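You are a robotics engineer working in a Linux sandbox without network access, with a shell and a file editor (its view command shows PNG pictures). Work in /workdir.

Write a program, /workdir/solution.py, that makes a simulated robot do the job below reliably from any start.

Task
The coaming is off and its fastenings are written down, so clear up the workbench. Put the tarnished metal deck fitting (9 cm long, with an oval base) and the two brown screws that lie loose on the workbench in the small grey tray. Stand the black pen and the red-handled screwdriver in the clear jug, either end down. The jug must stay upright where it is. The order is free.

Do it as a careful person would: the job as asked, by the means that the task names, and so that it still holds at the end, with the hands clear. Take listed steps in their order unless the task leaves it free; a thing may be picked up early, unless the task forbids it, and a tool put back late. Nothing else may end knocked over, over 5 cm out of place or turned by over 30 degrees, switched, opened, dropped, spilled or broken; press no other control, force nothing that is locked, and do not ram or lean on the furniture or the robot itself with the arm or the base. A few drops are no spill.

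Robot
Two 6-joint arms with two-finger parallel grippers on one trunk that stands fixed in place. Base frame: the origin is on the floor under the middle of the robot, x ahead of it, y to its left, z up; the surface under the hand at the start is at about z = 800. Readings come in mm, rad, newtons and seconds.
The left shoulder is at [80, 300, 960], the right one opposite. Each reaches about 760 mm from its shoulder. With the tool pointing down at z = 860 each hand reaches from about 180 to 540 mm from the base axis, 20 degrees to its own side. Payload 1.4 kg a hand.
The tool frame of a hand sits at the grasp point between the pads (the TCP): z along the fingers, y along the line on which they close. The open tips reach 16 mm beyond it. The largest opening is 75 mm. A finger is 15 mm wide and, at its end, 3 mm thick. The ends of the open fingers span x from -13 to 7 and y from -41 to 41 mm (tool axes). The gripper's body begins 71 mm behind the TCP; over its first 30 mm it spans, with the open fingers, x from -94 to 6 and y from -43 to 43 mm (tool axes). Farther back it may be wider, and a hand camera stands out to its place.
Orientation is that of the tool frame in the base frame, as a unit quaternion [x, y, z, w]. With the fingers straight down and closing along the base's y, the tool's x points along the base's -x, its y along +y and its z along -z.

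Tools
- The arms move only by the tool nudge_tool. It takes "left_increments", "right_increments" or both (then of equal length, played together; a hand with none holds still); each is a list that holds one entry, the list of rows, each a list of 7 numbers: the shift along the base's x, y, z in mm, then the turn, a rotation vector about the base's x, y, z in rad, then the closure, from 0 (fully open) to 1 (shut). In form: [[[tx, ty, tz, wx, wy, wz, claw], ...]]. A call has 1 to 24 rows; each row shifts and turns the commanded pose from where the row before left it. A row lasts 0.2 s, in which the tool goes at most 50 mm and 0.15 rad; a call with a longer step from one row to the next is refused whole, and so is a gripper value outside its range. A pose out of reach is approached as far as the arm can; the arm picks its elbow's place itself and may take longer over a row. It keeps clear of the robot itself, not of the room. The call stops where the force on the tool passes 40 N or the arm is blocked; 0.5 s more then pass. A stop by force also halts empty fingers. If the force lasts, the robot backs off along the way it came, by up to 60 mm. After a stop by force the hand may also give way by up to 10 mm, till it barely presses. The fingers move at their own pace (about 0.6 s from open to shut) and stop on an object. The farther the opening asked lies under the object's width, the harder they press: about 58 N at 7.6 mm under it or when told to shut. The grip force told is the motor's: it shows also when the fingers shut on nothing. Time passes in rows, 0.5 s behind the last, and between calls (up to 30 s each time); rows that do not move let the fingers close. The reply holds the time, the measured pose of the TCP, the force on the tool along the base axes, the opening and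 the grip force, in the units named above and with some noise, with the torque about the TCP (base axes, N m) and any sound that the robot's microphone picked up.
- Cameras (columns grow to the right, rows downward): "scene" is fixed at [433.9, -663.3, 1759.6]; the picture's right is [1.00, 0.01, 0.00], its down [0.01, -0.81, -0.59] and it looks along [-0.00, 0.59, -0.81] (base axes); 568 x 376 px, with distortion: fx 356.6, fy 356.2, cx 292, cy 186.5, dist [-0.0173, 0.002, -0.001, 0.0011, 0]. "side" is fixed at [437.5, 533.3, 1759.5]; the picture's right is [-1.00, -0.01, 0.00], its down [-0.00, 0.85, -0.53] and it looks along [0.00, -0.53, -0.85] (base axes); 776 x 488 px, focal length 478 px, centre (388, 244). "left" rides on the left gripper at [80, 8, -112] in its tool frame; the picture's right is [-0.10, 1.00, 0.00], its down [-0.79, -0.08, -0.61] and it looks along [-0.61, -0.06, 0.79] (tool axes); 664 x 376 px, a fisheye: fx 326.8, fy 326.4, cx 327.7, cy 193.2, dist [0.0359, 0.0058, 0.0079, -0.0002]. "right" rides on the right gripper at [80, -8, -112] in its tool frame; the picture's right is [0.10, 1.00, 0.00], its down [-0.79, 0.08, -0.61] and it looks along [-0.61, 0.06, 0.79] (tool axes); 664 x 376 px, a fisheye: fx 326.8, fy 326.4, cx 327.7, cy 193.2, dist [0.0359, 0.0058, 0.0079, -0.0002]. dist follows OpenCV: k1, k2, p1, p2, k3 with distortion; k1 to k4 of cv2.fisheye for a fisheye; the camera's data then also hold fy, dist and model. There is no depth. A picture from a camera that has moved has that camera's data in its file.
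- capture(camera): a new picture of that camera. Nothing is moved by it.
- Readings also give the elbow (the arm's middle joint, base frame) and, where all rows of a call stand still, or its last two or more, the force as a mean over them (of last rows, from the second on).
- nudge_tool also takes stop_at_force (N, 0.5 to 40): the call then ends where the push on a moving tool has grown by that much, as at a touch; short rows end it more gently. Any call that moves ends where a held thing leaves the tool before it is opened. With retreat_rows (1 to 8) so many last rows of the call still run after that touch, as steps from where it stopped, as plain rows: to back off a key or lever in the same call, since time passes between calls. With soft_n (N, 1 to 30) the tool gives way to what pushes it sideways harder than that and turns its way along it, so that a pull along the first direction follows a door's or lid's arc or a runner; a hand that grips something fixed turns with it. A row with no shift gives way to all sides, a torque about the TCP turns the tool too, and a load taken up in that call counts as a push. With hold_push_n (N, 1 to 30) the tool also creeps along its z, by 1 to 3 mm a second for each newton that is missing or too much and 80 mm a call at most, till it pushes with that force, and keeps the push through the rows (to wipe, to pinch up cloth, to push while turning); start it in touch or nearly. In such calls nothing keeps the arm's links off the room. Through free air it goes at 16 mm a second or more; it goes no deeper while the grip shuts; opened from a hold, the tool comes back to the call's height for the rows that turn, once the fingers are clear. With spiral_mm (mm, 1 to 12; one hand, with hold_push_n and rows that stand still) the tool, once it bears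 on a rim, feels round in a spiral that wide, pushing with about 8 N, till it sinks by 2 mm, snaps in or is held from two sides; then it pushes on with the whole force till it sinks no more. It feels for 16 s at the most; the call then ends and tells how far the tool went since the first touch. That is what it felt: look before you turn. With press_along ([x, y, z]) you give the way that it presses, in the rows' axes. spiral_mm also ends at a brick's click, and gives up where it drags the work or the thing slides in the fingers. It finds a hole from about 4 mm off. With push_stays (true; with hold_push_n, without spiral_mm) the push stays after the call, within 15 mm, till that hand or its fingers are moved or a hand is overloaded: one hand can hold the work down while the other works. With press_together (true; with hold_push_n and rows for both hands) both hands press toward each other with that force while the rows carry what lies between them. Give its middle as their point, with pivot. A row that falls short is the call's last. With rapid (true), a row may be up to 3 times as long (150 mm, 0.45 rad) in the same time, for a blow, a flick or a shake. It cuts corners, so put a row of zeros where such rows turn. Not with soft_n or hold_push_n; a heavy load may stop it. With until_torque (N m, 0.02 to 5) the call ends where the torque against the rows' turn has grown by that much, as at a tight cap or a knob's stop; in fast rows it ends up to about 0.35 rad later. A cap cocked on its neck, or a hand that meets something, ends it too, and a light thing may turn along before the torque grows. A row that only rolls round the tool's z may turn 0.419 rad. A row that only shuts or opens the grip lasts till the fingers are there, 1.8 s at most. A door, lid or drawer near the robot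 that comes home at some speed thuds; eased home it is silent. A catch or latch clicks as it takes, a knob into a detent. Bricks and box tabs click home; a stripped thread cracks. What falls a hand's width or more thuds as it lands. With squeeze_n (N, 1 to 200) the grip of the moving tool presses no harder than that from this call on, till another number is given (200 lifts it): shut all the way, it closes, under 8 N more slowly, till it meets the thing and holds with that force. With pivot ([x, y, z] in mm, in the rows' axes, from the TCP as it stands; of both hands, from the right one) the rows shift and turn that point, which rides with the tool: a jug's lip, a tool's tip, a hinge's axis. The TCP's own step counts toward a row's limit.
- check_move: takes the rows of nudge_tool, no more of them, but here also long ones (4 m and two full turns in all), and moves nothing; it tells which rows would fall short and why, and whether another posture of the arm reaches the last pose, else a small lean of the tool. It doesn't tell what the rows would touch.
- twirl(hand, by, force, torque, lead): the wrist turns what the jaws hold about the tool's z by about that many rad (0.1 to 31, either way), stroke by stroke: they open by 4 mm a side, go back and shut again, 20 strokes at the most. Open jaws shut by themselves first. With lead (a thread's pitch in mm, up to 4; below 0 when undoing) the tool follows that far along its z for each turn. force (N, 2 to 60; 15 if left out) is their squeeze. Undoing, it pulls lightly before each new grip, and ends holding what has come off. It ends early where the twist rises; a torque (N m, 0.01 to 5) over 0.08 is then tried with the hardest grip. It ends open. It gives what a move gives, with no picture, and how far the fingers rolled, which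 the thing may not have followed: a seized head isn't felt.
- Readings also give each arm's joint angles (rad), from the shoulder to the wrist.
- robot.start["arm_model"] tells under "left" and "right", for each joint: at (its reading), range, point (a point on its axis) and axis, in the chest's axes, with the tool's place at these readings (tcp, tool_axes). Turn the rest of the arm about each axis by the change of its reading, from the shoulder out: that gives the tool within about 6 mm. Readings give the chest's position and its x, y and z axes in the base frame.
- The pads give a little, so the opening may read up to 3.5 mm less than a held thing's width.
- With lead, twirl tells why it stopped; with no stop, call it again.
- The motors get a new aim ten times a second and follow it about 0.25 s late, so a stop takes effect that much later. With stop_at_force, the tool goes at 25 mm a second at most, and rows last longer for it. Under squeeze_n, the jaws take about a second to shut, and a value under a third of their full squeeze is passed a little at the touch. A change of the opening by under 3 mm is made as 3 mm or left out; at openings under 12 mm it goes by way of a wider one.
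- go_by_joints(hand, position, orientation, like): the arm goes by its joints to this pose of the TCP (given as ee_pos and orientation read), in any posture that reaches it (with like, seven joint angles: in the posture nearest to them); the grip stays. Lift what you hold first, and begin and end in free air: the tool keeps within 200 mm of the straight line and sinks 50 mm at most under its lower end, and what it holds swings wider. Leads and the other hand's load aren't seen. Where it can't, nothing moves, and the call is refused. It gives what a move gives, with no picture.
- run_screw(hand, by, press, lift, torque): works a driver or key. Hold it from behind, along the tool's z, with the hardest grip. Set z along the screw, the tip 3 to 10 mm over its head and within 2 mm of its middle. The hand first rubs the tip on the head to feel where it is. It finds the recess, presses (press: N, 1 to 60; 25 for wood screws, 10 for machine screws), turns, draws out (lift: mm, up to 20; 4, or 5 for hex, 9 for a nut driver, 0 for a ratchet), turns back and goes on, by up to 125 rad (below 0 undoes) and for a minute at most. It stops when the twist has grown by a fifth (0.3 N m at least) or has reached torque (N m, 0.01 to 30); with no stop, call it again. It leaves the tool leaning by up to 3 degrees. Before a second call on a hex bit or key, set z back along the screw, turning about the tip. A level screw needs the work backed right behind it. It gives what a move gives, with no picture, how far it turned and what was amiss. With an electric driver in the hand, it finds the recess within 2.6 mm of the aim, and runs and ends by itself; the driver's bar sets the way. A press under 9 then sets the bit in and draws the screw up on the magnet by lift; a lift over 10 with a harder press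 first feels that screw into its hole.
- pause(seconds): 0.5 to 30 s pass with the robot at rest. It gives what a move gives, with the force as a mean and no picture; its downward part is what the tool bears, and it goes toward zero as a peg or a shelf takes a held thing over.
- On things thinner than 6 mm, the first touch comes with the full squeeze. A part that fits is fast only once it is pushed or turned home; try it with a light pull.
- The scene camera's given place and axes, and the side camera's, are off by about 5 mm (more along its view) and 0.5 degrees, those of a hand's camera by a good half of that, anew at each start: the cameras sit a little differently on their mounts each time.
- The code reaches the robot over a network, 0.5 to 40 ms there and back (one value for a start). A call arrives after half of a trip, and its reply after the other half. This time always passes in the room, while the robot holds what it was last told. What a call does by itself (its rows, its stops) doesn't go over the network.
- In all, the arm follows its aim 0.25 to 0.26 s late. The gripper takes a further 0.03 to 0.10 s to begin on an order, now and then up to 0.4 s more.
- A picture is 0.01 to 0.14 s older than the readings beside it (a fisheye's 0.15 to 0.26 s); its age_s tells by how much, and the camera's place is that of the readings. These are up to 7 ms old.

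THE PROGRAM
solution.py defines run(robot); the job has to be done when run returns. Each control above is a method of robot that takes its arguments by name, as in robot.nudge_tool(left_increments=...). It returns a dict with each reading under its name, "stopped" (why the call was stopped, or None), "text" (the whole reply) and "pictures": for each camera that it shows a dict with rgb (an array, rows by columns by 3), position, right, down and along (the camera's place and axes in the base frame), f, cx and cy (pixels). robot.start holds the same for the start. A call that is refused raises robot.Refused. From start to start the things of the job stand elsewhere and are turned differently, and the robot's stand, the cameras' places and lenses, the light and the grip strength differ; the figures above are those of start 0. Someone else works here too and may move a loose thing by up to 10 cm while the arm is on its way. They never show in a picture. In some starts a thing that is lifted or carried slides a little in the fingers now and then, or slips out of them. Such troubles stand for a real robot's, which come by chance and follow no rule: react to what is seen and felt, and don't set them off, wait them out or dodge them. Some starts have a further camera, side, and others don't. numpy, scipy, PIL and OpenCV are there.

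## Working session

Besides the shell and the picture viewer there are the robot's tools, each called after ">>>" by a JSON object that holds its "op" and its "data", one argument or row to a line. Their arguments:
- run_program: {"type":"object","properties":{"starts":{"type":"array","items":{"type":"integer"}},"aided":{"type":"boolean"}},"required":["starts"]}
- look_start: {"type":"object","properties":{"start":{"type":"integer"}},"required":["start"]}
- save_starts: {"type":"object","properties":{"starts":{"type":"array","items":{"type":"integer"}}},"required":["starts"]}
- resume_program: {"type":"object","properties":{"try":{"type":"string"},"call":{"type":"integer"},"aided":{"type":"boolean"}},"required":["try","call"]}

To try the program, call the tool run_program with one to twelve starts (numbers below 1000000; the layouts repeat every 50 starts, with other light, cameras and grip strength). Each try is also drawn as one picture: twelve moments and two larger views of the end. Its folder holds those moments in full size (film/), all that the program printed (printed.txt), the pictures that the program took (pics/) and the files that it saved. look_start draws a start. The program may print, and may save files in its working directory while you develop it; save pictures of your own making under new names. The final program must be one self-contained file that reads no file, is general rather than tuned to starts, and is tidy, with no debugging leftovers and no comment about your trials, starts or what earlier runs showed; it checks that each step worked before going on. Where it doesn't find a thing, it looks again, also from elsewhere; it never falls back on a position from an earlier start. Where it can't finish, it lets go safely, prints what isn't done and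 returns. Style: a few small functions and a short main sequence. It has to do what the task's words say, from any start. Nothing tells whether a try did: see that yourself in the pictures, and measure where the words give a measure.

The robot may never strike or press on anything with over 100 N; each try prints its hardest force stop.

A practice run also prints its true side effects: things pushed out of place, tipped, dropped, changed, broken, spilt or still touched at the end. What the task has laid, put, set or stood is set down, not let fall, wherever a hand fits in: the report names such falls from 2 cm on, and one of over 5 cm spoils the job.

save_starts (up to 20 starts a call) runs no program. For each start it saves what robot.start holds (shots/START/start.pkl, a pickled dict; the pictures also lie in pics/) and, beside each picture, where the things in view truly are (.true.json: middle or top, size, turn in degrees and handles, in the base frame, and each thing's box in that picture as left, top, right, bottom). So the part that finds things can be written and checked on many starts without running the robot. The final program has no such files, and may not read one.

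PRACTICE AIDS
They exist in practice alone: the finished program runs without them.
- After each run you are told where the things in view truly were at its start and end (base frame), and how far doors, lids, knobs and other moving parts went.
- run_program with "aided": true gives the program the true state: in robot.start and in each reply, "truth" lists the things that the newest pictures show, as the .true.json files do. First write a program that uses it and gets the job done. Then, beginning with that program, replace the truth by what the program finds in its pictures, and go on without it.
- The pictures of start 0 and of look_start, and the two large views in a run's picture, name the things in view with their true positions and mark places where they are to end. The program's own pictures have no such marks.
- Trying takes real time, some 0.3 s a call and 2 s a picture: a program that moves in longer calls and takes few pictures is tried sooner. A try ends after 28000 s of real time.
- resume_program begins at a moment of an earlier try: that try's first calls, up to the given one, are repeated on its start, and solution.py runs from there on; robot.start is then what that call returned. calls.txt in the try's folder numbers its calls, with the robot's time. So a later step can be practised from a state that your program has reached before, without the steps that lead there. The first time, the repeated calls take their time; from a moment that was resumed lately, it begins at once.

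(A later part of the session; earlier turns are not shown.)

```bash
cd /workdir; cat src/a_geo.py src/b_view.py
```

```text
"""Clear the workbench: fitting and screws into the tray, pen and screwdriver into the jug.

Lengths are in mm and angles in rad; poses are 4x4 frames in the robot's base frame.
"""
from copy import copy
from dataclasses import dataclass
from functools import partial
from itertools import product

import cv2
import numpy as np
from scipy import ndimage
from scipy.linalg import block_diag
from scipy.spatial.distance import cdist
from scipy.spatial.transform import Rotation

BENCH = 800.0
CORNER, SPAN = np.array([120.0, -780.0]), np.array([900.0, 1560.0])  # the mapped area
SIDE = {"left": 1, "right": -1}
SHOULDERS = {hand: np.array([60.0, 300.0 * side, 960.0]) for hand, side in SIDE.items()}
UPPER, FORE, FORE_BEND, WRIST, HAND = 264.0, 252.2, 0.2402, 74.0, np.array([44.0, 0.0, 166.4])
LIMITS = np.array([[-2.4, -1.53, 0.45, -1.535, -1.535, -2.059], [2.4, 2.059, 3.054, 1.535, 1.535, 2.059]])
CAMERA = np.array([80.0, 0.0, -112.0])  # in the tool's frame
RANDOM = np.random.default_rng(0)


@dataclass(eq=False)
class Thing:
    """Its frame lies in the middle of its axis, `level` over its underside, with x toward its tip or handle."""
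    kind: str
    length: float
    width: float
    level: float
    goal: "Thing" = None
    pose: np.ndarray = None
    moves: int = 0  # how often it has been set down
    done: bool = False
    lost: bool = True  # its pose, if it has one, is only where it was seen last


class Trouble(Exception):
    """A step that didn't work."""


def require(condition, problem):
    if not condition:
        raise Trouble(problem)


# ---------------------------------------------------------------- geometry

def frame(x=0, y=0, z=0, yaw=0, lean=0, pitch=0):
    """Frames shifted to x, y, z and then turned about their z, x and y."""
    values = np.stack(np.broadcast_arrays(x, y, z, yaw, lean, pitch), -1).astype(float)
    flat = values.reshape(-1, 6)
    frames = np.tile(np.eye(4), (len(flat), 1, 1))
    frames[:, :3, 3], frames[:, :3, :3] = flat[:, :3], Rotation.from_euler("ZXY", flat[:, 3:]).as_matrix()
    return frames.reshape(*values.shape[:-1], 4, 4)


def tool(x, y, z, heading=0, tilt=0, lean=0):
    """Tool poses: fingers down, then tilted to point along the heading, away from the camera."""
    return frame(x, y, z, heading, lean, np.pi - tilt)


def carry(frames, points):
    """Points given in the frames' own axes, in base axes."""
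    return np.asarray(points) @ frames[..., :3, :3].swapaxes(-1, -2) + frames[..., None, :3, 3]


def offset(frames, change):
    """Frames turned about their own origin (rotation vector) and shifted, both in base axes."""
    moved = frames.copy()
    moved[..., :3, :3] = Rotation.from_rotvec(change[..., :3]).as_matrix() @ frames[..., :3, :3]
    moved[..., :3, 3] += change[..., 3:]
    return moved


def change(start, end):
    """The turn and shift that `offset` needs to get from one pose to another."""
    return np.r_[Rotation.from_matrix(end[:3, :3] @ start[:3, :3].T).as_rotvec(), end[:3, 3] - start[:3, 3]]


def apart(start, end):
    """The way from one pose to another: its shift, or what its turn is worth."""
    step = change(start, end)
    return max(350 * np.linalg.norm(step[:3]), np.linalg.norm(step[3:]))


def along(corners, step):
    """Points at most a step apart on the line through the corners."""
    parts = [np.linspace(a, b, int(np.linalg.norm(np.subtract(a, b)[:3]) / step) + 2)[1:]
             for a, b in zip(corners, corners[1:])]
    return np.concatenate([corners[:1], *parts])


def search(cost, bounds, rounds=16, size=200):
    """The cheapest parameters within the bounds that breeding from random samples finds, and their cost."""
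    low, high = np.transpose(bounds)
    samples = RANDOM.uniform(low, high, (5 * size, len(low)))
    costs = cost(*samples.T)
    for scatter in np.geomspace(0.4, 0.03, rounds):
        best = np.argsort(costs)[:size // 5]
        mother, father = samples[RANDOM.choice(best, (2, size))]
        dice = RANDOM.random(mother.shape)
        mutation = (dice > 0.6) * RANDOM.normal(0, scatter * (high - low), dice.shape)
        young = np.clip(np.where(dice < 0.25, father, mother) + mutation, low, high)
        samples, costs = np.r_[samples[best], young], np.r_[costs[best], cost(*young.T)]
    return samples[costs.argmin()], costs.min()


def links(hand, joints):
    """The frames at the shoulder, at the wrist's two bends and at the tool."""
    q = np.moveaxis(joints, -1, 0)
    shoulder = frame(*SHOULDERS[hand], q[0])
    elbow = shoulder @ frame(20, pitch=q[1]) @ frame(z=UPPER, pitch=q[2] - FORE_BEND)
    wrist = elbow @ frame(z=FORE, pitch=q[3] + FORE_BEND)
    palm = wrist @ frame(z=WRIST, lean=q[4])
    return shoulder, wrist, palm, palm @ frame(yaw=q[5]) @ frame(*HAND)


def tool_at(hand, joints):
    return links(hand, joints)[-1]


def solve(hand, poses):
    """Joint angles for tool poses; out of reach, the elbow comes out straight, beyond its limit."""
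    x, y, z = np.moveaxis(carry(poses, [-HAND])[..., 0, :] - SHOULDERS[hand], -1, 0)
    yaw = np.arctan2(y, x)
    turn = frame(yaw=-yaw) @ poses
    pitch = np.arctan2(turn[..., 0, 2], turn[..., 2, 2]) % (2 * np.pi)
    out, up = np.hypot(x, y) - 20 - WRIST * np.sin(pitch), z - WRIST * np.cos(pitch)
    stretch = (out**2 + up**2 - UPPER**2 - FORE**2) / (2 * UPPER * FORE)
    bend = np.arccos(np.clip(stretch, -1, 1)) - np.maximum(stretch - 1, 0)
    shoulder = np.arctan2(out, up) - np.arctan2(FORE * np.sin(bend), UPPER + FORE * np.cos(bend))
    return np.stack([yaw, shoulder, bend + FORE_BEND, pitch - shoulder - bend - FORE_BEND,
                     -np.arcsin(np.clip(turn[..., 1, 2], -1, 1)), np.arctan2(turn[..., 1, 0], turn[..., 1, 1])], -1)


def slack(joints):
    """How far the tightest joint is from its limit."""
    return np.minimum(joints - LIMITS[0], LIMITS[1] - joints).min(-1)


def steps(hand, corners, pace):
    """Poses from the first corner through the others, at most a pace apart.

    A stretched arm strays from its readings, above all when fast: so the elbow stays bent, and slow near the stretch.
    """
    path = [offset(a, part * change(a, b)) for a, b in zip(corners, corners[1:]) for part in np.linspace(0, 1, 6)]
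    joints = solve(hand, np.array(path))
    joints += np.outer(np.maximum(FORE_BEND + 0.4 - joints[:, 2], 0), [0, -0.5, 1, -0.5, 0, 0])
    path, stretch = tool_at(hand, joints), 1 / (joints[:, 2] - FORE_BEND)
    rows = np.maximum([apart(a, b) / pace for a, b in zip(path, path[1:])], 9 * np.abs(np.diff(stretch)))
    marks = np.cumsum([0, *rows + 1e-6])
    places = np.interp(np.linspace(0, marks[-1], int(marks[-1]) + 2)[1:], marks, range(len(marks)))
    legs = np.ceil(places).astype(int) - 1
    return [offset(path[leg], (place - leg) * change(*path[leg:leg + 2])) for place, leg in zip(places, legs)]


def carry_balls(frames, balls):
    points = carry(frames, balls[..., :3])
    return np.concatenate([points, np.broadcast_to(balls[..., 3:], (*points.shape[:-1], 1))], -1)


def hand_outline():
    """Balls (x, y, z, radius) on the fingers' edges, the gripper's body, the camera and the wrist."""
    x, z = along([(6, -71), (6, 16), (-6, 16), (-13, 8), (-48, -36), (-70, -46), (-94, -51)], 9).T
    back = np.interp(z, [-52, -5, 16], [24, 7, 3])
    fingers = np.concatenate([np.c_[x, y, z, 0 * x] for y in (back, -back, back / 20, -back / 20)])
    corners = (1, 38), (1, -38), (-89, -38), (-89, 38), (1, 38)
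    body = [along([(x, y, z, 5) for x, y in corners], 13) for z in (-76, -96)]
    camera = along([(0, 0, -115, 12), (75, 0, -122, 12), (94, 0, -122, 26)], 15)
    return np.concatenate([fingers, *body, camera, [(-44, 0, z, 40) for z in (-115, -140, -166, -200, -240)]])


HAND_BALLS, SIDE_MOTOR = hand_outline(), np.array([(-40, 0, 0, 40), (-70, 0, 0, 44), (-65, 0, -35, 38)])


def hand_balls(poses, joints, opening):
    """The hand's outline at these tool poses. The motor at the wrist's side doesn't turn with the last joint."""
    fingers = np.sign(HAND_BALLS[:, 1]) * (HAND_BALLS[:, 3] == 0)
    balls = HAND_BALLS + np.multiply.outer(opening, np.outer(fingers, [0, 0.5, 0, 0]))
    wrist = poses @ frame(*-HAND, -joints[..., 5])
    return np.concatenate([carry_balls(poses, balls), carry_balls(wrist, SIDE_MOTOR)], -2)


# ---------------------------------------------------------------- pictures

def grid(cell, z, corner=CORNER, span=SPAN):
    x, y = np.meshgrid(*(np.arange(c, c + s, cell) for c, s in zip(corner, span)), indexing="ij")
    return np.stack([x, y, np.full(x.shape, z)], -1).astype(np.float32)


def ramp(value, zero, one):
    return np.clip((value - zero) / (one - zero), 0, 1)


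def edge_ways(shades, points):
    """The edges on a grid of points as complex numbers: twice the edge's angle, and up to 1 for its crispness."""
    cell = points[1, 0, 0] - points[0, 0, 0]
    along_x, along_y = np.gradient(cv2.GaussianBlur(shades, (0, 0), 1 / cell), cell, axis=(0, 1))
    slope = along_x + 1j * along_y
    return np.complex64((slope**2).sum(-1) / ((np.abs(slope)**2).sum(-1) + 0.05**2))


class View:
    """A picture and its camera's place, set right by an error: a turn about the pivot, and a shift."""

    def __init__(self, picture, hand=None, joints=None, opening=0, error=np.zeros(6)):
        self.picture, self.hand, self.joints = picture, hand, joints
        self.smooth = cv2.GaussianBlur(picture["rgb"], (0, 0), 0.7)
        self.clear = np.full(self.smooth.shape[:2], 255, np.uint8)
        self.pivot = tool_at(hand, joints)[:3, 3] if hand else np.array(picture["position"], float)
        if hand:
            self.correct(np.zeros(6))
            self.hide_gripper(tool_at(hand, joints), opening / 2)
        self.correct(error)
        wood, seen = self.sample(self.smooth, grid(6, BENCH, (330, -500), (290, 1000)))
        self.wood = np.log(np.median(wood[seen] if seen.any() else wood[0], 0) + 8).astype(np.float32)
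        self.find_marks()

    def correct(self, error):
        turn = Rotation.from_rotvec(error[:3]).as_matrix()
        self.error = error
        self.axes = np.array([self.picture[axis] for axis in ("right", "down", "along")]) @ turn.T
        self.eye = self.pivot + turn @ (self.picture["position"] - self.pivot) + error[3:]

    def project(self, points):
        lens, k = self.picture, self.picture.get("dist", np.zeros(5))
        x, y, z = np.moveaxis((points - self.eye) @ self.axes.T, -1, 0)
        if lens.get("model") == "fisheye":
            r = np.hypot(x, y) + 1e-9
            angle = np.minimum(np.arctan2(r, z), 1.6)
            x, y = [x, y] * (angle * np.polyval([*k[3::-1], 1], angle**2) / r)
        else:
            x, y = np.clip([x, y] / np.maximum(z, 1), -1.5, 1.5)
            r2 = x * x + y * y
            radial = np.polyval([k[4], k[1], k[0], 1], r2) + 2 * k[2] * y + 2 * k[3] * x
            x, y = x * radial + k[3] * r2, y * radial + k[2] * r2
        return np.stack([lens["f"] * x + lens["cx"], lens.get("fy", lens["f"]) * y + lens["cy"]], -1).astype(np.float32)

    def hide_gripper(self, pose, gap):
        finger = (7, 17, 3), (-7, 17, 3), (7, -5, 7), (7, -52, 24), (-60, -40, 3), (7, -71, 24)
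        parts = [[(x, side * y, z) for x, z, back in finger for y in (gap, gap + back)] for side in (1, -1)]
        for part in [*parts, list(product((7, -94), (-45, -20, 0, 20, 45), (-50, -71)))]:
            self.hide(carry(pose, part))
        self.clear = cv2.erode(self.clear, np.ones((15, 15)))

    def hide(self, corners):
        self.clear = cv2.fillConvexPoly(self.clear.copy(), cv2.convexHull(np.int32(self.project(corners).round())), 0)

    def past(self, tray):
        """This view without the tray and what it hides."""
        view = copy(self)
        view.hide(carry(tray.pose, list(product((-67, 0, 67), (-47, 0, 47), (0, 33)))))
        return view

    def sample(self, image, points):
        """The image's values at these points in the room, and which of them are in sight."""
        pixels = self.project(points)
        values, clear = [cv2.remap(layer, pixels, None, cv2.INTER_LINEAR) for layer in (image, self.clear)]
        return values, clear == 255

    def find_marks(self):
        """Marks on the bench top, seen as from straight above: their rays and their looks."""
        grey, seen = self.sample(cv2.cvtColor(self.picture["rgb"], cv2.COLOR_RGB2GRAY), grid(1.5, BENCH))
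        shade, seen = np.log(grey + np.float32(15)), seen.astype(np.uint8)
        mean = cv2.GaussianBlur(shade * seen, (0, 0), 20) / (cv2.GaussianBlur(np.float32(seen), (0, 0), 20) + 1e-6)
        flat = np.clip(128 + 160.0 * seen * (shade - mean), 0, 255).astype(np.uint8)
        sift = cv2.SIFT_create(1500, contrastThreshold=0.012)
        marks = list({mark.pt: mark for mark in sift.detect(flat, cv2.erode(seen, np.ones((13, 13))))}.values())
        for mark in marks:
            mark.angle = 0
        marks, self.looks = sift.compute(flat, marks)
        spots = np.reshape([(*(CORNER + 1.5 * np.flip(mark.pt)), BENCH) for mark in marks], (-1, 3))
        self.rays = (spots - self.eye) @ self.axes.T
        odd = cv2.blur(self.cue("odd", grid(3, BENCH))[0], (7, 7))
        self.flat = ramp(odd[tuple(((spots[:, :2] - CORNER) / 3).astype(int).T)], 0.1, 0.02)

    def cue(self, name, points):
        """How the colours at these points differ from the bench's wood, in sun or shade, and which are in sight."""
        colours, seen = self.sample(self.smooth, points)
        shades = np.log(colours + np.float32(8)) - self.wood
        red, green, blue = np.moveaxis(shades, -1, 0)
        light = (red + green + blue) / 3
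        pale, olive = blue - red + light / 2, green - (red + blue) / 2
        cues = {
            "pale": lambda: np.clip(3 * pale, -0.5, 1),
            "blue": lambda: ramp(np.maximum(pale, blue - red - 0.15), 0.1, 0.3),
            "red": lambda: ramp(red - green, 0.3, 0.7),
            "olive": lambda: np.clip(olive / 0.06, -1, 1),
            "cold": lambda: blue - red,
            "black": lambda: ramp(light, -0.35, -0.8) * ramp(blue - red, -0.1, 0.15),
            "brown": lambda: ramp(pale, -0.12, -0.45) * ramp(red - green, 0.6, 0.4),
            "odd": lambda: ramp(np.hypot(np.hypot(pale / 0.2, olive / 0.045), 3 * ramp(light, -0.3, -0.9)), 0.6, 1.4),
            "straight": lambda: edge_ways(shades, points).real,
            "slanted": lambda: edge_ways(shades, points).imag}
        return cues[name](), seen

    def footing(self):
        """Where the marks lie on the bench, their rays' slopes, and how the error moves them."""
        rays = self.rays @ self.axes
        slope = rays[:, :2] / -rays[:, 2:]
        spots = self.eye[:2] + slope * (self.eye[2] - BENCH)
        lever = np.c_[spots, np.full(len(spots), BENCH)] - self.pivot
        moves = np.concatenate([np.cross(np.eye(3), lever[:, None]), np.tile(np.eye(3), (len(spots), 1, 1))], 1)
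        return spots, slope, moves[..., :2] + moves[..., 2:] * slope[:, None]


def joint_effects(joints):
    """How the tool turns and shifts with the shoulder's first joint and the wrist's three."""
    shoulder, wrist, palm, tip = links("left", joints)
    axes = np.stack([shoulder[:, :3, 2], wrist[:, :3, 1], palm[:, :3, 0], palm[:, :3, 2]], -1)
    levers = np.stack([(tip - link)[:, :3, 3] for link in (shoulder, wrist, palm, palm)], -1)
    return np.concatenate([axes, np.cross(axes, levers, axis=1)], 1)


CALIBRATED = joint_effects(solve("left", tool([380], 300, 900))) * np.repeat([0, 0.85], 3)[:, None]


def spread(turn, shift):
    """The covariance of an error with these standard deviations."""
    return np.diag(np.repeat([turn, shift], 3)**2)


def error_link(first, second):
    """Covariance of a hand's errors in two sets of postures.

    They come from offsets in the joints, whose shift is mostly calibrated away at rest, and from a part that drifts.
    """
    def offsets(joints):
        return ((joint_effects(joints) - CALIBRATED) * [0.01, 0.045, 0.028, 0.04]).reshape(-1, 4)
    near = np.exp(-2 * cdist(first, second, "sqeuclidean"))
    drift = np.kron(near, spread(0.006, 1.3)) + np.kron(np.ones_like(near), spread(0, 2))
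    return offsets(first) @ offsets(second).T + drift


def error_covariance(views):
    covariance = block_diag(*[spread(0.006, 1.0) if view.hand else spread(0.007, 4.0) for view in views])
    for hand in {view.hand for view in views} - {None}:
        own = np.repeat([view.hand == hand for view in views], 6)
        joints = np.array([view.joints for view in views if view.hand == hand])
        covariance[np.ix_(own, own)] += error_link(joints, joints)
    return covariance


def match(a, b, window):
    """The indices of the marks that look alike in two views and lie within the window of each other."""
    if min(len(a.rays), len(b.rays)) < 2:
        return np.zeros((2, 0), int)
    unlike = (a.looks**2).sum(1)[:, None] + (b.looks**2).sum(1) - 2 * a.looks @ b.looks.T
    unlike[cdist(a.footing()[0], b.footing()[0]) > window] = 600**2
    i, j = np.arange(len(unlike)), unlike.argmin(1)
    best, second = np.partition(unlike, 1, axis=1)[:, :2].T
    good = (unlike.argmin(0)[j] == i) & (best < 0.75**2 * second) & (best < 280**2)
    return i[good], j[good]


def register(views, known=(), window=60):
    """Set the views' errors so that their marks meet on the bench, and meet those of the known views."""
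    every, n = [*views, *known], 6 * len(views)
    pairs = [(a, b, *match(every[a], every[b], window)) for a in range(len(views)) for b in range(a + 1, len(every))]
    prior, fixed = np.linalg.inv(error_covariance(every)), [view.footing() for view in known]
    for scale in np.geomspace(window / 3, 1.5, 20):
        spots, slopes, moves = zip(*[view.footing() for view in views], *fixed)
        errors = np.concatenate([view.error for view in every])
        normal, gradient = prior.copy(), prior @ errors
        for a, b, i, j in pairs:
            # A mark above the bench misses only along the parallax, so the miss across it is weighed first.
            parallax = slopes[a][i] - slopes[b][j] + 1e-6
            parallax /= np.linalg.norm(parallax, axis=1, keepdims=True)
            ways = np.stack([parallax[:, ::-1] * [1, -1], parallax], 1)
            miss = np.einsum("nwk,nk->nw", ways, spots[a][i] - spots[b][j])
            weight = np.cumprod(1 / (1 + (miss / scale)**2)**2, axis=1) / (2.5 + scale / 3)**2
            weight[:, 1] *= np.maximum(every[a].flat[i] * every[b].flat[j], ramp(scale, 4, 12))
            effect = np.einsum("nwk,npk->nwp", ways, np.concatenate([moves[a][i], -moves[b][j]], 1))
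            both = np.r_[6 * a:6 * a + 6, 6 * b:6 * b + 6]
            normal[np.ix_(both, both)] += np.einsum("nwp,nw,nwq->pq", effect, weight, effect)
            gradient[both] += np.einsum("nwp,nw->p", effect, weight * miss)
        for view, error in zip(views, (errors[:n] - np.linalg.solve(normal[:n, :n], gradient[:n])).reshape(-1, 6)):
            view.correct(error)
```

```bash
cd /workdir; cat src/c_find.py src/d_plan.py
```

```text
# ---------------------------------------------------------------- finding things

def mosaic(views, cue, points):
    """The mean of a cue over the views that show each point."""
    samples = [view.cue(cue, points) for view in views]
    return sum(values * seen for values, seen in samples) / (sum(np.float32(seen) for _, seen in samples) + 0.01)


def oval(x, y, length, width):
    return np.hypot(np.maximum(np.abs(x) - (length - width) / 2, 0), y) - width / 2


def edge_distance(thing, x, y):
    """How far points, in the thing's own axes, lie outside its footprint."""
    if thing.kind == "tray":
        return np.maximum(np.abs(x) - thing.length / 2, np.abs(y) - thing.width / 2)
    return oval(x, y, thing.length, thing.width)


def band(distance, inner, outer):
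    """Weights that average over the points between two distances from an edge."""
    weights = ramp(distance, inner - 1, inner + 1) * ramp(distance, outer + 1, outer - 1)
    return weights / weights.sum()


def contour(edge, level, weight):
    """Weights for edges in the picture that run along this one."""
    along_x, along_y = np.gradient(edge)
    ways = weight * band(edge, -1.5, 1.5) * np.exp(2j * np.arctan2(along_y, along_x))
    return ("straight", level, ways.real), ("slanted", level, ways.imag)


def pattern(thing, x, y):
    """What the thing looks like: weights for cues, each on a level above the bench."""
    edge = edge_distance(thing, x, y)
    if thing.kind == "tray":
        return [("blue", level, 0.8 * (band(edge, -10, 0) - band(edge, 0, 10))) for level in (2, 31)]
    if thing.kind == "jug":
        return [("pale", 6, 2 * (band(edge, -28, -15) - band(edge, -13, -4))), ("odd", 6, -0.7 * band(edge, -8, 4)),
                *contour(edge + 13, 3, 1), *contour(edge, 145, 1.5)]
    if thing.kind == "screwdriver":
        handle, shaft = oval(x + 21, y, 91, 25), oval(x - 46, y, 38, 6)
        return [("red", 13, band(handle, -13, 0) - band(handle, 1, 10)),
                ("pale", 13, 0.4 * (band(shaft, -4, 0) - band(shaft, 3, 8)))]
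    if thing.kind == "pen":
        edge = np.maximum(np.abs(y) - np.interp(x, [-20, 35, 54, 66], [5.7, 5, 3, 0]), np.abs(x) - 66)
        return [("black", 6, band(edge, -8, 0) - band(edge, 1, 7)), ("odd", 6, -0.4 * band(edge, 8, 18)),
                *contour(edge, 6, 1)]
    if thing.kind == "fitting":
        edge = np.maximum.reduce([np.abs(x) - 43, np.abs(y) - 14, 0.7 * (np.abs(x) + np.abs(y) - 46)])  # its base plate
        return [("odd", 4, 0.8 * band(edge, -18, 0) - 0.3 * band(edge, 1, 10) - band(edge, 15, 35)),
                ("odd", 24, 0.2 * band(oval(x, y, 50, 30), -15, 0)), ("olive", 4, 0.6 * band(edge, -18, 0)),
                *contour(edge, 3, 1.5)]
    return [("brown", 4, band(edge, -6, -1) - band(edge, 2, 7)), ("odd", 4, -0.4 * band(edge, 8, 16))]


def best_match(thing, views, others, bench, centre, reach, cell, yaws):
    """The best score of the thing's pattern near the centre, on the bench and apart from the others, and its pose."""
    corner, end = np.clip([np.subtract(centre, reach), np.add(centre, reach)], *bench)
    span = np.maximum(end - corner, 2 * cell)
    border = int((thing.length / 2 + 36) / cell)
    spots = grid(cell, 0, [-border * cell] * 2, [(2 * border + 0.5) * cell] * 2)
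    points = grid(cell, BENCH, np.subtract(corner, border * cell), np.add(span, 2 * border * cell))
    on_bench = (points[..., 0] > bench[0][0] + 4) & (points[..., 0] < bench[1][0] - 4)
    images = [on_bench * mosaic(views, cue, points + np.float32([0, 0, level]))
              for cue, level, _ in pattern(thing, *spots.T[:2])]
    points = points[border:-border, border:-border]
    taken, found = gaps_to(others, points) < 10, []
    for yaw in yaws:
        layers = pattern(thing, *np.moveaxis(carry(frame(yaw=-yaw), spots), -1, 0)[:2])
        score = sum(cv2.matchTemplate(image, np.float32(weights), cv2.TM_CCORR)
                    for image, (_, _, weights) in zip(images, layers))
        score[taken] = -1
        best = np.unravel_index(score.argmax(), score.shape)
        found.append((score[best], frame(*points[best][:2], BENCH + thing.level, yaw)))
    return max(found, key=lambda entry: entry[0])


def gaps_to(things, points):
    """Distance of points on the bench from the nearest of the things."""
    gaps = np.full(points.shape[:-1], np.inf)
    for thing in things:
        x, y, _ = np.moveaxis(carry(np.linalg.inv(frame(*thing.pose[:3, 3], heading(thing.pose))), points), -1, 0)
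        gaps = np.minimum(gaps, edge_distance(thing, x, y))
    return gaps


def heading(pose):
    return np.arctan2(pose[1, 0], pose[0, 0])


def locate(thing, views, others, bench, centre=(0, 0), reach=1000):
    """The score and pose of the thing's best match: first roughly, then finely."""
    turn = {"jug": 0.1, "pen": 2 * np.pi, "screwdriver": 2 * np.pi}.get(thing.kind, np.pi)
    step = 0.1 if thing.kind == "pen" else 0.2
    _, pose = best_match(thing, views, others, bench, centre, reach, 2, np.arange(0, turn, step))
    yaws = heading(pose) + np.add.outer([0, np.pi] if turn > np.pi else 0, np.linspace(-step, step, 9))
    reach = 48 if thing.kind == "screwdriver" else 14  # turned round its handle, it has its middle elsewhere
    return best_match(thing, views, others, bench, pose[:2, 3], reach, 1, yaws.ravel())


def handle_direction(pose, views):
    """Where round the jug at this pose the views show an upright bar of colder colour than what lies behind it."""
    turns, z = np.meshgrid(np.radians(np.arange(360)), np.arange(35, 125, 3))
    points = pose[:3, 3] + np.stack([94 * np.cos(turns), 94 * np.sin(turns), z], -1)
    total, count = 0, 60
    for view in views:
        across = np.cross([0, 0, 1], points - view.eye)
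        across /= np.linalg.norm(across, axis=-1, keepdims=True)
        cold, seen = zip(*[view.cue("cold", points + step * across) for step in (-13, -3, 3, 13)])
        bar = ramp((cold[1] + cold[2]) / 2 - np.maximum(cold[0], cold[3]), 0, 0.05)
        total, count = total + (bar * np.all(seen, 0)).sum(0), count + np.all(seen, 0).sum(0)
    return np.radians(ndimage.gaussian_filter1d(total / count, 3, mode="wrap").argmax())


def bench_extent(odd):
    """The x of the bench's near and far edges, from the map of what isn't wood. Things may fill most of a row."""
    wood = ndimage.median_filter((odd[:, 140:-140] < 0.3).mean(1), 21)
    rows, _ = ndimage.label(wood > 0.1)
    bench = rows == np.bincount(rows)[1:].argmax() + 1
    return CORNER[0] + 2 * np.array([np.argmax(bench & (wood > 0.5)), np.flatnonzero(bench)[-1]])


def crispness(view, frames, edge):
    """For each frame, the contrast across an edge (points, each with a small step outward) and its mirror image."""
    points, outward = np.split(np.r_[edge, edge * [1, -1, 1, 1, -1, 1]], 2, axis=1)
    inside, outside = [view.sample(view.smooth, carry(frames, points + side * outward))[0] for side in (-1, 1)]
    return np.tanh(np.linalg.norm(np.log((inside + 20.0) / (outside + 20.0)), axis=-1) / 0.7).mean(1)


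def finger_shift(view, pose, gap):
    """How far, in the tool's axes, the edges of the open fingers appear from their place."""
    edge = along([(6, 14, -27, 0, 1, 0), (6, 7, -8, 0, 1, 0), (6, 3, 13, 1, 1, 1), (6, 0, 13, 1, -1, 1),
                  (-6, 0, 13, 0, -1, 0), (-13, 0, 5, 0, -1, 0), (-30, 0, -18, 0, -1, 0)], 2)
    edge = edge * [1, 1, 1, 0.8, 0.8, 0.8] + [0, gap, 0, 0, 0, 0]
    return search(lambda *shift: np.square(shift).sum(0) / 40**2 - crispness(view, pose @ frame(*shift), edge),
                  [(-10, 10)] * 3)[0]


def seen_grip(view, thing, grip):
    """The grip on a thing that should be held by its blunt end: it may be askew, or sag and so look narrower."""
    profile = {"pen": [(-58, 5.7), (-13, 5.7), (-12, 5.1), (18, 5.1)],
               "screwdriver": [(-58, 13.3), (1, 13.3), (12, 10.3), (17, 10.8)]}[thing.kind]
    side = along([(x, y, 0, 0, 0.4, 0) for x, y in profile], 1.5)
    end = along([(-66, y, 0, -1.5, 0, 0) for y in (0, thing.width / 4)], 1)

    def held(sag, slide=0, aside=0, yaw=0):
        return frame(0, aside, 10, yaw, 0, -sag) @ frame(z=-10) @ np.linalg.inv(grip) @ frame(slide)

    def cost(*values):
        frames = offset(tool_at(view.hand, view.joints), view.error) @ held(*values)
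        return np.abs(values[0]) / 8 - crispness(view, frames, side) - crispness(view, frames, end)

    play = [(-12, 16), (-3, 3), (-0.18, 0.18)]
    (level, kept), (sunk, sagged) = search(cost, [(-0.1, 0.1), *play]), search(cost, [(0.1, 1), *play])
    require(min(kept, sagged) < -1.15, f"the {thing.kind} isn't held by its end")
    sag, _, _, yaw = 0.85 * (sunk if sagged < kept - 0.04 else level * [0, 0, 0, 1])
    return np.linalg.inv(held(sag, yaw=yaw))


# ---------------------------------------------------------------- planning

IMPOSSIBLE = 1000
HOVER = 70
LIDS = {"tray": np.array([(-20, 0, -13, 45), (20, 0, -13, 45)]), "jug": np.array([(0, 0, 95, 60)])}


def outline(thing):
    """Balls (x, y, z, radius) that outline the thing in its own frame."""
    l, w = thing.length / 2, thing.width / 2
    if thing.kind == "tray":
        return along([(x * (l - 2), y * (w - 2), 30, 2) for x, y in ((1, 1), (1, -1), (-1, -1), (-1, 1), (1, 1))], 2)
    if thing.kind == "jug":
        rim = [((w - 2) * np.cos(turn), (w - 2) * np.sin(turn), 143, 2) for turn in np.linspace(0, 2 * np.pi, 150)]
        return np.r_[rim, along([(w + 10, 0, 125, 11), (w + 35, 0, 125, 11)], 5)]
    body = along([(w - l, 0, 0, w), (l - w, 0, 0, w)], 8)
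    return np.r_[body, body + [0, 0, 28, -3]] if thing.kind == "fitting" else body


class Room:
    """What the arm has to keep off: a height map, kept as one distance map for each height."""

    def __init__(self, things, clutter=False, hollow=None):
        tops = np.zeros((SPAN / 2).astype(int), np.float32) + np.float32(BENCH + 48) * clutter
        tops[:10] = BENCH + 240  # the robot's own trunk
        balls = [ball for thing in things for ball in carry_balls(thing.pose, outline(thing))]
        for thing in things:
            if thing.goal is None and thing is not hollow:
                balls += list(carry_balls(thing.pose, LIDS[thing.kind]))
        for x, y, z, radius in sorted(balls, key=lambda ball: ball[2] + ball[3]):
            cell = np.round(([x, y] - CORNER) / 2).astype(int)
            cv2.circle(tops, cell[::-1].tolist(), round(radius / 2), 16 * round((z + radius + 4) / 16), -1)
        self.tops = np.unique(tops)[1:]
        self.gaps = 2 * np.dstack([cv2.distanceTransform(np.uint8(tops < top), cv2.DIST_L2, 5) for top in self.tops])

    def clearance(self, balls):
        cells = np.round((balls[..., :2] - CORNER) / 2).clip(0, SPAN / 2 - 1).astype(int)
        above = np.maximum(np.float32(balls[..., 2:3]) - self.tops, 0)
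        return (np.sqrt((self.gaps[cells[..., 0], cells[..., 1]]**2 + above**2).min(-1)) - balls[..., 3]).min(-1)

    def free_air(self, balls):
        return np.minimum(self.clearance(balls), (balls[..., 2] - balls[..., 3]).min(-1) - BENCH)


def shortfall(value, needed, wanted):
    """No cost from the wanted value up, 10 at the needed one, IMPOSSIBLE below it."""
    lack = np.maximum(wanted - value, 0) / (wanted - needed)
    return np.where(lack > 1, IMPOSSIBLE * lack, 10 * lack**2)


def above(poses, rise=HOVER, back=0):
    """Tool poses raised, and drawn back along the fingers."""
    return frame(z=rise) @ poses @ frame(z=-back)


def descent_cost(arm, room, poses, opening, *approach):
    """How hard it is to come down to these tool poses, and to go straight up again."""
    joints = arm.joints(poses)
    reach = np.minimum.reduce([slack(joints), *(slack(arm.joints(above(poses, *way))) for way in {(), approach})])
    balls = hand_balls(poses, joints, opening)
    behind = balls[..., np.r_[HAND_BALLS[:, 2] < -30, [True] * len(SIDE_MOTOR)], :]  # all but the fingertips
    over_bench = (behind[..., 2] - behind[..., 3]).min(-1) - BENCH
    return shortfall(reach, 0.03, 0.3) + shortfall(room.clearance(balls), 3, 18) + shortfall(over_bench, 10, 24)


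def grip_bounds(thing, to_stand):
    """Ranges of a grip's place along the thing, side, tilt, lean, skew and opening."""
    end, opening = 12 - thing.length / 2, (thing.width + 12, min(thing.width + 40, 74))
    if to_stand:  # by its blunt end and tilted back, so that it sticks far out of the fingers
        return [(end, end + 4), (1, 1), (-0.45, -0.2), (-0.25, 0.25), (-0.15, 0.15), opening]
    place = {"screw": (0, 0), "fitting": (-10, 10), "pen": (end + 5, 42), "screwdriver": (end + 5, 0)}[thing.kind]
    return [place, (0, 1), (-0.3, 0.75), (-0.35, 0.35), (-0.8, 0.8), opening]


def picking(arm, room, thing, pose, place, side, tilt, lean, skew, opening):
    """Tool poses that pick up the thing at this pose, the grips (tool in the thing's frame), and their cost."""
    grips = tool(place, 0, 0, np.pi * np.round(side), tilt, lean) @ frame(z=-14)
    tips = carry(grips, [(x, y * (thing.width / 2 + 2), 16) for x in (-6, 6) for y in (-1, 1)])
    grips = frame(z=-thing.level - tips[..., 2].min(-1)) @ grips
    poses = pose @ frame(place, yaw=skew) @ frame(-place) @ grips
    upright, square = {"fitting": (0.09, 0.28), "screwdriver": (0.17, 0.35)}.get(thing.kind, (0.13, 0.3))
    overhang = np.abs(lean) + (thing.kind != "fitting") * np.abs(np.tan(tilt) * np.sin(skew))  # rides over round things
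    awkward = (overhang / upright)**2 + (skew / square)**2 + (tilt / 0.5)**2 + (3 * place / thing.length)**2
    return poses, grips, awkward + descent_cost(arm, room, poses, opening)


def lying(thing, x, y, floor, yaw, lean, pitch):
    """Poses in which the thing just touches the floor, and what its slope costs."""
    raised = (thing.length * np.abs(np.sin(pitch)) + thing.width * np.abs(np.sin(lean))) / 2
    return frame(x, y, floor + thing.level + raised, yaw, lean, pitch), (raised / 3.5)**2


# A spot is a way to put a thing down: the poses it allows and their cost, how the hand approaches (see `above`),
# and how much higher than planned the thing may land.

class InTray:
    """Screws go to one corner of the tray, which leaves room for the fitting."""
    bounds = [(-50, 50), (-30, 30), (-np.pi, np.pi), (-0.4, 0.4), (-0.5, 0.5)]
    approach, leeway, to_stand, is_goal = (), 20, False, True

    def poses(self, thing, x, y, *turns):
        poses, cost = lying(thing, x, y, 2, *turns)
        return thing.goal.pose @ poses, cost + (thing.kind == "screw") * (65 - x - y) / 6


class InJug:
    """Tip down on the jug's floor and slanted toward the nearest wall, so that the thing comes to lean steeply.

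    The first thing leans to one side of the arm's reach, which leaves room for the second on the other.
    """
    bounds = [(-np.pi, np.pi), (-10, 22), (0.1, 0.3), (2, 4.3)]
    approach, leeway, to_stand, is_goal = (158, 62), 35, True, True

    def __init__(self, ahead, contents):
        self.avoid, self.gap = (heading(contents[0].pose) + np.pi, 1.5) if contents else (ahead, 0.9)

    def poses(self, thing, bearing, radius, slant, spin):
        tips = frame(*thing.goal.pose[:2, 3], BENCH + 6, bearing) @ frame(radius, pitch=slant)
        near = np.maximum(self.gap - np.arccos(np.cos(bearing - self.avoid)), 0)
        cost = ((13 - radius) / 4)**2 + ((0.24 - slant) / 0.055)**2 + (near / 0.18)**2
        return tips @ frame(yaw=spin, pitch=np.pi / 2) @ frame(-thing.length / 2), cost


class OnBench:
    """A stop on the way, from where the arm nearest to the goal gets a good grip."""
    bounds = [(260, 560), (-450, 450), (-np.pi, np.pi), (-0.3, 0.3), (-0.5, 1), (0, 1)]
    approach, leeway, to_stand, is_goal = (), 25, False, False

    def __init__(self, next_arm, room):
        self.next_arm, self.room = next_arm, room

    def poses(self, thing, x, y, yaw, lean, pitch, side):
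        poses, cost = lying(thing, x, y, BENCH, yaw, lean, pitch**3)  # steep only if the grip leaves no choice
        grip = (12 - thing.length / 2, 1, -0.42) if thing.goal.kind == "jug" else (0, side, 0.2)
        rest = frame(x, y, BENCH + thing.level, yaw)
        again = picking(self.next_arm, self.room, thing, rest, *grip, 0, 0, thing.width + 36)[2]
        crowded = shortfall(self.room.clearance(carry_balls(poses, outline(thing))), 15, 50)
        return poses, 14 * (1 + thing.moves) + cost + again + crowded


def putting(arm, room, contents, thing, grips, spot, *values):
    """Tool poses that put the gripped thing down at the spot, and their cost. The goal's contents may be touched."""
    poses, cost = spot.poses(thing, *values)
    load, tools, opening = carry_balls(poses, outline(thing)), poses @ grips, thing.width + 10
    tips = carry_balls(tools, np.array([(0, -opening / 2, 9, 7), (0, opening / 2, 9, 7)]))
    crowded = np.minimum(contents.clearance(load), contents.clearance(tips))
    cost = cost + shortfall(room.clearance(load), 1, 10) + 5 * ramp(crowded, 8, -12)
    return tools, cost + descent_cost(arm, room, tools, opening, *spot.approach)


def plan_look(arm, room, rest, thing, next_pose, wide):
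    """A tool pose near the next one from which the hand's camera sees the thing, past the fingers and their load."""
    wanted = 400 if wide else 145 + thing.length * (1 if thing.goal else 1.4)
    aside = 0.5 * (arm.load is not None)

    def poses(yaw, tilt, lean, distance, down, across):
        ray = frame(pitch=-down) @ frame(lean=across) @ frame(z=distance)
        return tool(*thing.pose[:3, 3], yaw, tilt, lean) @ frame(*-(CAMERA + ray[..., :3, 3]).T)

    def cost(*values):
        tools = poses(*values)
        joints, sight = arm.joints(tools), carry(tools, [CAMERA])[:, 0] - thing.pose[:3, 3]
        ray = thing.pose[:3, 3] + [0, 0, 8] + sight[:, None] * np.linspace(0, 1, 25)[:, None]
        hidden = ramp(rest.clearance(np.dstack([ray, np.zeros(ray.shape[:2])])), 15, 0)
        slant = np.linalg.norm(sight[:, :2], axis=1) / sight[:, 2]
        distance, down, across = values[3:]
        framing = ((down - 0.38) / 0.06)**2 + ((np.abs(across) - aside) / 0.15)**2 + ((distance - wanted) / 25)**2
        return (shortfall(slack(joints), 0.03, 0.2) + shortfall(room.free_air(arm.balls(tools, joints)), 15, 45)
                + 10 * hidden + 2 * slant**2 + framing + 2 * ((joints - arm.joints(next_pose))**2).sum(1))

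    bounds = [(-np.pi, np.pi), (-0.5, 0.8), (-0.4, 0.4), (150, 480), (0.2, 0.5), (-0.7, 0.7)]
    values, least = search(cost, bounds, 12, 150)
    require(least < IMPOSSIBLE, f"there is no view of the {thing.kind}")
    return poses(*values)


def plan_route(arm, room, start, end):
    """Joint angles along a curve from start to end that bends up or aside as far as the room asks."""
    t = np.linspace(0, 1, 25)[:, None]

    def curves(*bends):
        first, second = np.moveaxis(np.reshape(np.transpose(bends), (-1, 2, 1, 6)), 1, 0)
        return start + t * (end - start) + 3 * t * (1 - t) * ((1 - t) * first + t * second)

    def free_air(joints):
        flat = joints.reshape(-1, 6)
        return room.free_air(arm.balls(arm.poses(flat), flat)).reshape(len(joints), -1)

    def cost(*bends):
        joints = curves(*bends)
        tight = (np.maximum(45 - free_air(joints), 0)**3).mean(1) / 1000
        return tight + np.square(bends).sum(0) + IMPOSSIBLE * np.maximum(0.02 - slack(joints[:, 1:]).min(1), 0)

    bends = np.zeros(12)
    if cost(*bends[:, None])[0] > 0.2:
        bends = search(cost, [(-0.4, 0.4), (-0.9, 0.1), (-0.6, 0.6), (-0.8, 0.5), (-0.2, 0.2), (0, 0)] * 2, 8, 40)[0]
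    free = free_air(curves(*bends))[0]
    require(free.min() >= min(0, free[0], free[-1]), "there is no free way")
    return curves(*bends)[0]
```

```bash
cd /workdir; cat src/e_act.py
```

```text
# ---------------------------------------------------------------- one arm

class Arm:
    """Moves in true poses: what its camera's views have shown about the errors of its readings is made up for."""

    def __init__(self, robot, hand):
        self.robot, self.hand, self.reading = robot, hand, robot.start
        self.aim, self.opening, self.load, self.grip = self.read(), self.width(), None, None
        self.learn([])
        first = View(robot.start["pictures"][hand], hand, solve(hand, self.aim))
        self.mount_error = finger_shift(first, self.aim, self.opening / 2)

    def read(self):
        pose = frame(*self.reading[f"{self.hand}_ee_pos"])
        pose[:3, :3] = Rotation.from_quat(self.reading[f"{self.hand}_orientation"]).as_matrix()
        return pose

    def width(self):
        return self.reading[f"{self.hand}_gripper_width"]

    def holds(self):
        return self.load is not None and self.width() > 1.2

    def learn(self, views):
        own = [view for view in views if view.hand == self.hand]
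        self.postures = np.reshape([view.joints for view in own], (-1, 6))
        self.weights = np.linalg.solve(error_covariance(own), np.ravel([view.error for view in own])) if own else []

    def errors(self, joints):
        return (error_link(joints.reshape(-1, 6), self.postures) @ self.weights).reshape(joints.shape)

    def joints(self, poses):
        return solve(self.hand, offset(poses, -self.errors(solve(self.hand, poses))))

    def poses(self, joints):
        return offset(tool_at(self.hand, joints), self.errors(joints))

    def pose(self):
        return self.poses(solve(self.hand, self.read()))

    def balls(self, poses, joints):
        if self.load is None:
            return hand_balls(poses, joints, self.opening)
        load = carry_balls(poses @ np.linalg.inv(self.grip), outline(self.load))
        return np.concatenate([hand_balls(poses, joints, self.width()), load], -2)

    def play(self, aims, **options):
        """Send the tool through these poses, as its readings have them; tells whether all of them were played."""
        closure = float(np.clip(1 - self.opening / 75, 0, 1))
        for first in range(0, len(aims), 24):
            part = aims[first:first + 24]
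            rows = [[*np.roll(change(a, b), 3).tolist(), closure] for a, b in zip([self.aim, *part], part)]
            self.reading = self.robot.nudge_tool(**{f"{self.hand}_increments": [rows]}, **options)
            self.aim, stopped = part[-1], self.reading["stopped"]
            if stopped or "short by" in self.reading["text"] or apart(self.aim, self.read()) > 60:
                self.aim = self.read()
                require(not stopped or "left the tool" in stopped, stopped)
                return False
        return True

    def follow(self, corners, pace):
        """Go through the corners; where a call is cut short, go on from there."""
        for _ in range(4):
            if self.play(steps(self.hand, [self.aim, *corners], pace)):
                return
            gaps = [apart(self.aim, corner) for corner in corners]
            if gaps[-1] < 25:
                return
            corners = corners[min(np.argmin(gaps) + 1, len(corners) - 1):]
        raise Trouble(f"the {self.hand} arm falls short")

    def travel(self, room, pose):
        self.follow(tool_at(self.hand, plan_route(self, room, solve(self.hand, self.aim), self.joints(pose))), 35)

    def sink(self, depth):
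        """Creep down till the tool bears on something, or has gone about that deep."""
        bottom = self.read()[2, 3] - depth
        while True:
            self.aim = self.read()
            self.play([self.aim] * 5, hold_push_n=3, press_along=[0, 0, -1])
            sunk, self.aim = self.aim[2, 3] - self.read()[2, 3], self.read()
            if sunk < 3 or self.aim[2, 3] < bottom:
                return

    def touch_down(self, pose):
        """Go straight down till something is touched near this pose; tells how far above the pose that was."""
        for height in (45, 20):
            self.follow([tool_at(self.hand, self.joints(above(pose, height)))], 14)
            self.aim = self.read()  # the next move makes up for the arm's lag
        self.sink(self.pose()[2, 3] - pose[2, 3] + 10)
        return self.pose()[2, 3] - pose[2, 3]

    def set_fingers(self, opening):
        self.opening = opening
        self.play([self.aim] * 3)

    def lifted(self, height):
        """The aim, raised. Against the joints' friction, straight up takes an outward aim."""
        outward = frame(yaw=solve(self.hand, self.aim)[0])[:2, 0]
        return frame(*outward * height / 4, height) @ self.aim

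    def rise(self, height=HOVER, back=0):
        """Go straight up, and then also back along the fingers."""
        self.follow([self.lifted(24), above(self.lifted(24), height - 9, back)], 16)
        self.aim = offset(self.aim, change(self.aim, self.read()) / 2)  # half the gap is the lag on the way down

    def let_go(self, back=0):
        """Take the arm's weight off the load, so that the hand doesn't drop as it opens; then open and rise."""
        reach = np.linalg.norm(self.aim[:2, 3] - SHOULDERS[self.hand][:2])
        self.play([self.lifted(reach / 42)] * 2)
        self.load = None
        self.set_fingers(self.width() + 14)
        self.rise(HOVER, back)

    def view(self):
        self.reading = self.robot.pause(seconds=0.5)
        joints = solve(self.hand, self.read())
        picture = self.robot.capture(camera=self.hand)["pictures"][self.hand]
        picture = dict(picture, position=picture["position"] - self.read()[:3, :3] @ self.mount_error)
        return View(picture, self.hand, joints, self.width(), self.errors(joints))


# ---------------------------------------------------------------- the job

SURE = {"tray": 0.4, "screwdriver": 0.5, "jug": 0.35, "pen": 0.52, "fitting": 0.6, "screw": 0.28}  # least scores
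LOOKOUTS = (470, 330, -1.05, 0.35), (450, 170, -0.26, 0.25), (300, 100, -0.44, 0.04), (270, 290, 0, 0), (290, 440, 0, 0)


class Job:
    """What is known about the bench, and the steps that clear it."""

    def __init__(self, robot):
        self.robot, self.views, self.clutter = robot, [], False
        self.arms = [Arm(robot, hand) for hand in SIDE]
        tray, jug = Thing("tray", 130, 90, 0), Thing("jug", 120, 120, 0)
        self.loose = [Thing("screw", 37, 10, 4, tray), Thing("screw", 37, 10, 4, tray),
                      Thing("fitting", 86, 35, 3, tray),
                      Thing("pen", 132, 12, 5.5, jug), Thing("screwdriver", 133, 26, 13, jug)]
        self.tray, self.things = tray, [tray, jug, *self.loose]

    def others(self, thing=None):
        return [other for other in self.things if other is not thing and other.pose is not None and not other.done]

    def room(self, without=None):
        return Room(self.others(without), self.clutter)

    def nearest_arm(self, thing):
        return min(self.arms, key=lambda arm: abs(thing.pose[1, 3] - SHOULDERS[arm.hand][1]))

    def park(self, arms):
        for arm in arms:
            pose = tool(290, 440 * SIDE[arm.hand], 1005)
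            if np.linalg.norm(arm.pose()[:3, 3] - pose[:3, 3]) > 40:
                arm.travel(self.room(), pose)

    def keep(self, views):
        self.views += views
        for arm in self.arms:
            arm.learn(self.views)

    def look_round(self):
        """Views of the whole bench, from above everything that stands on it; from other places each time."""
        self.park(self.arms)
        views, turn = [], RANDOM.uniform(0, 0.3) * bool(self.views)
        for arm in self.arms:
            arm.opening, side = 0, SIDE[arm.hand]
            for x, y, yaw, tilt in LOOKOUTS:
                arm.travel(Room([]), tool(x, y * side, 1005, (yaw + turn) * side, tilt))
                views.append(arm.view())
        for camera in sorted(set(self.robot.start["pictures"]) - set(SIDE)):
            views.append(View(self.robot.capture(camera=camera)["pictures"][camera]))
        register(views, self.views[:12], 160)
        for view in views:
            view.find_marks()
        register(views, self.views[:12])
        self.keep(views)
        return views

    def find(self, thing, views, found, least):
        """The thing's pose on the bench, or None. It is looked for near its known place, or else everywhere."""
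        place = () if thing.lost or thing.done else (thing.pose[:2, 3], 125)
        score, pose = locate(thing, views, found, self.bench, *place)
        if score < least and thing.goal and not thing.done and self.tray in found:  # it may lie against the tray
            score, pose = locate(thing, [view.past(self.tray) for view in views], found, self.bench)
        if score < least:
            return None
        return frame(*pose[:3, 3], handle_direction(pose, views)) if thing.kind == "jug" else pose

    def survey(self):
        """Find the goals, what still lies on the bench, and what else is in the way."""
        doubt = 1 if self.views else 0.75  # at first, every thing is sure to lie on the bench
        views = self.look_round()
        odd = mosaic(views, "odd", grid(2, BENCH + 5))
        near, far = bench_extent(odd)
        self.bench, found = [(near, -600), (far, 600)], []
        for thing in sorted(self.things, key=lambda thing: (thing.done, list(SURE).index(thing.kind))):
            pose = self.find(thing, views, found, SURE[thing.kind] * (1.3 if thing.done else doubt))
            thing.lost = pose is None
            if not thing.lost:
                thing.pose, thing.done = pose, False
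                found.append(thing)
        points = grid(2, BENCH)
        strange = (odd > 0.6) & (gaps_to(found, points) > 15) & (points[..., 0] < far)
        self.clutter = ndimage.binary_opening(strange, np.ones((11, 11)))
        self.clutter |= (points[..., 0] < near) | (points[..., 0] > far + 18)  # a rail runs behind the bench

    def inspect(self, arm, thing, next_pose):
        """Look closely at the thing's place. If it has been moved, look from farther off, and then closely again."""
        wide = False
        for _ in range(4):
            arm.travel(self.room(), plan_look(arm, self.room(), self.room(thing), thing, next_pose, wide))
            view = arm.view()
            register([view], self.views[:12] + self.views[12:][-6:], 30)
            self.keep([view])
            place, reach = thing.pose[:2, 3], 20 if thing.kind == "jug" else 125
            score, pose = locate(thing, [view], self.others(thing), self.bench, place, reach)
            stayed = np.linalg.norm(pose[:2, 3] - place) < 15
            seen = score > SURE[thing.kind] * (0.7 if stayed and thing.goal else 1)
            if seen:
                thing.pose = frame(*pose[:3, 3], heading(thing.pose if thing.kind == "jug" else pose))
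                if stayed and not wide:
                    return
            elif wide:
                break
            wide = not seen
        thing.lost = True
        raise Trouble(f"the {thing.kind} isn't where it was")

    def destination(self, thing, arm):
        if thing.goal.kind == "tray":
            return InTray()
        x, y = thing.goal.pose[:2, 3] - SHOULDERS[arm.hand][:2]
        return InJug(np.arctan2(y, x), [other for other in self.loose if other.done and other.goal is thing.goal])

    def stopover(self, thing):
        return OnBench(self.nearest_arm(thing.goal), self.room(thing))

    def surroundings(self, thing):
        """What the thing must not touch as it is put down, and what it may."""
        return Room(self.others(thing), self.clutter, thing.goal), Room([other for other in self.loose if other.done])

    def plan_pick(self, thing, arms):
        """The cost, arm, tool pose, grip, opening and spot that bring the thing to its goal, or else nearer to it."""
        room, surroundings, plans = self.room(), self.surroundings(thing), []
        for arm, spot in [(arm, spot) for arm in arms for spot in (self.destination(thing, arm), self.stopover(thing))]:
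            def cost(*values):
                _, grips, pick = picking(arm, room, thing, thing.pose, *values[:6])
                return pick + putting(arm, *surroundings, thing, grips, spot, *values[6:])[1]
            values, least = search(cost, grip_bounds(thing, spot.to_stand) + spot.bounds)
            plans.append((least, arm, *picking(arm, room, thing, thing.pose, *values[:6])[:2], values[5], spot))
        return min(plans, key=lambda plan: plan[0])

    def plan_put(self, arm, spot):
        plan = partial(putting, arm, *self.surroundings(arm.load), arm.load, arm.grip, spot)
        values, least = search(lambda *values: plan(*values)[1], spot.bounds)
        require(least < IMPOSSIBLE, f"there is no room for the {arm.load.kind}")
        return plan(*values)[0]

    def pick(self, thing, cost_limit):
        """Take the thing; tells with which arm, and the spot that the grip is meant for."""
        near = self.nearest_arm(thing), self.nearest_arm(thing.goal)
        _, arm, pose, *_ = self.plan_pick(thing, [arm for arm in self.arms if arm in near])
        self.park([other for other in self.arms if other is not arm])
        arm.opening = 75
        self.inspect(arm, thing, above(pose))
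        cost, _, pose, grip, arm.opening, spot = self.plan_pick(thing, [arm])
        require(cost < cost_limit, f"there is no good grip on the {thing.kind}")
        arm.travel(self.room(), above(pose))
        if arm.touch_down(pose) < 22:
            arm.set_fingers(min(arm.opening, thing.width + 5))
            arm.sink(10)  # leaning fingers come off the bench as they close
            arm.load, arm.grip = thing, grip
            arm.set_fingers(0)
        arm.rise()
        require(arm.holds(), f"the {thing.kind} isn't in the fingers")
        thing.pose, thing.lost = None, True
        return arm, spot

    def put(self, arm, spot):
        """Set the arm's load down at the spot, and let go only where it lands about as low as planned."""
        thing = arm.load
        for leeway in spot.leeway + np.array([0, 5, 15]):
            if spot.is_goal:
                self.inspect(arm, thing.goal, above(self.plan_put(arm, spot), *spot.approach))
            if spot.to_stand and arm.holds() and thing.moves < 3:
                arm.grip = seen_grip(self.views[-1], thing, arm.grip)
            pose = self.plan_put(arm, spot)
            arm.travel(self.room(), above(pose, *spot.approach))
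            require(arm.holds(), f"the {thing.kind} has slipped out")
            if arm.touch_down(pose) < leeway or not arm.holds():
                rest = pose @ np.linalg.inv(arm.grip)
                thing.pose = rest if spot.is_goal else frame(*rest[:2, 3], BENCH + thing.level, heading(rest))
                thing.done, thing.lost, thing.moves = spot.is_goal, False, thing.moves + 1
                arm.let_go(*spot.approach[1:])
                return
            arm.follow([tool_at(arm.hand, arm.joints(above(pose, *spot.approach)))], 16)
        raise Trouble(f"the {thing.kind} can't be set down")

    def free_hand(self, arm):
        """Raise the hand clear and set down what it holds: on a free part of the bench, or else on what lies below."""
        for _ in range(2):
            if self.room().free_air(arm.balls(arm.pose(), arm.joints(arm.pose()))) < 10:
                self.attempt(arm.rise)
        for _ in range(2):
            if arm.holds():
                self.attempt(lambda: self.put(arm, self.stopover(arm.load)))
        if arm.holds():
            self.attempt(lambda: arm.sink(400))
            self.attempt(arm.let_go)
        arm.load = None

    def attempt(self, step):
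        try:
            step()
            return True
        except (Trouble, self.robot.Refused) as trouble:
            print(trouble)
            return False

    def stow(self, thing, cost_limit):
        """Bring the thing to its goal, by way of the bench if it needs another grip."""
        for _ in range(5):
            if thing.done or thing.lost or thing.goal.lost:
                return
            if not self.attempt(lambda: self.put(*self.pick(thing, cost_limit))):
                for arm in self.arms:
                    self.free_hand(arm)


def run(robot):
    job = Job(robot)
    for arm in job.arms:
        job.attempt(lambda: arm.rise(90))
    job.attempt(job.survey)
    for share in (1, 1, 1.4, 1.4):  # in the end, a grip with little room will have to do
        for thing in job.loose:
            job.stow(thing, share * IMPOSSIBLE)
        if job.attempt(job.survey) and all(thing.done for thing in job.loose):
            return
    job.attempt(lambda: job.park(job.arms))
    for thing in job.loose:
        if not thing.done:
            print(f"not done: the {thing.kind} isn't known to be in the {thing.goal.kind}")
```

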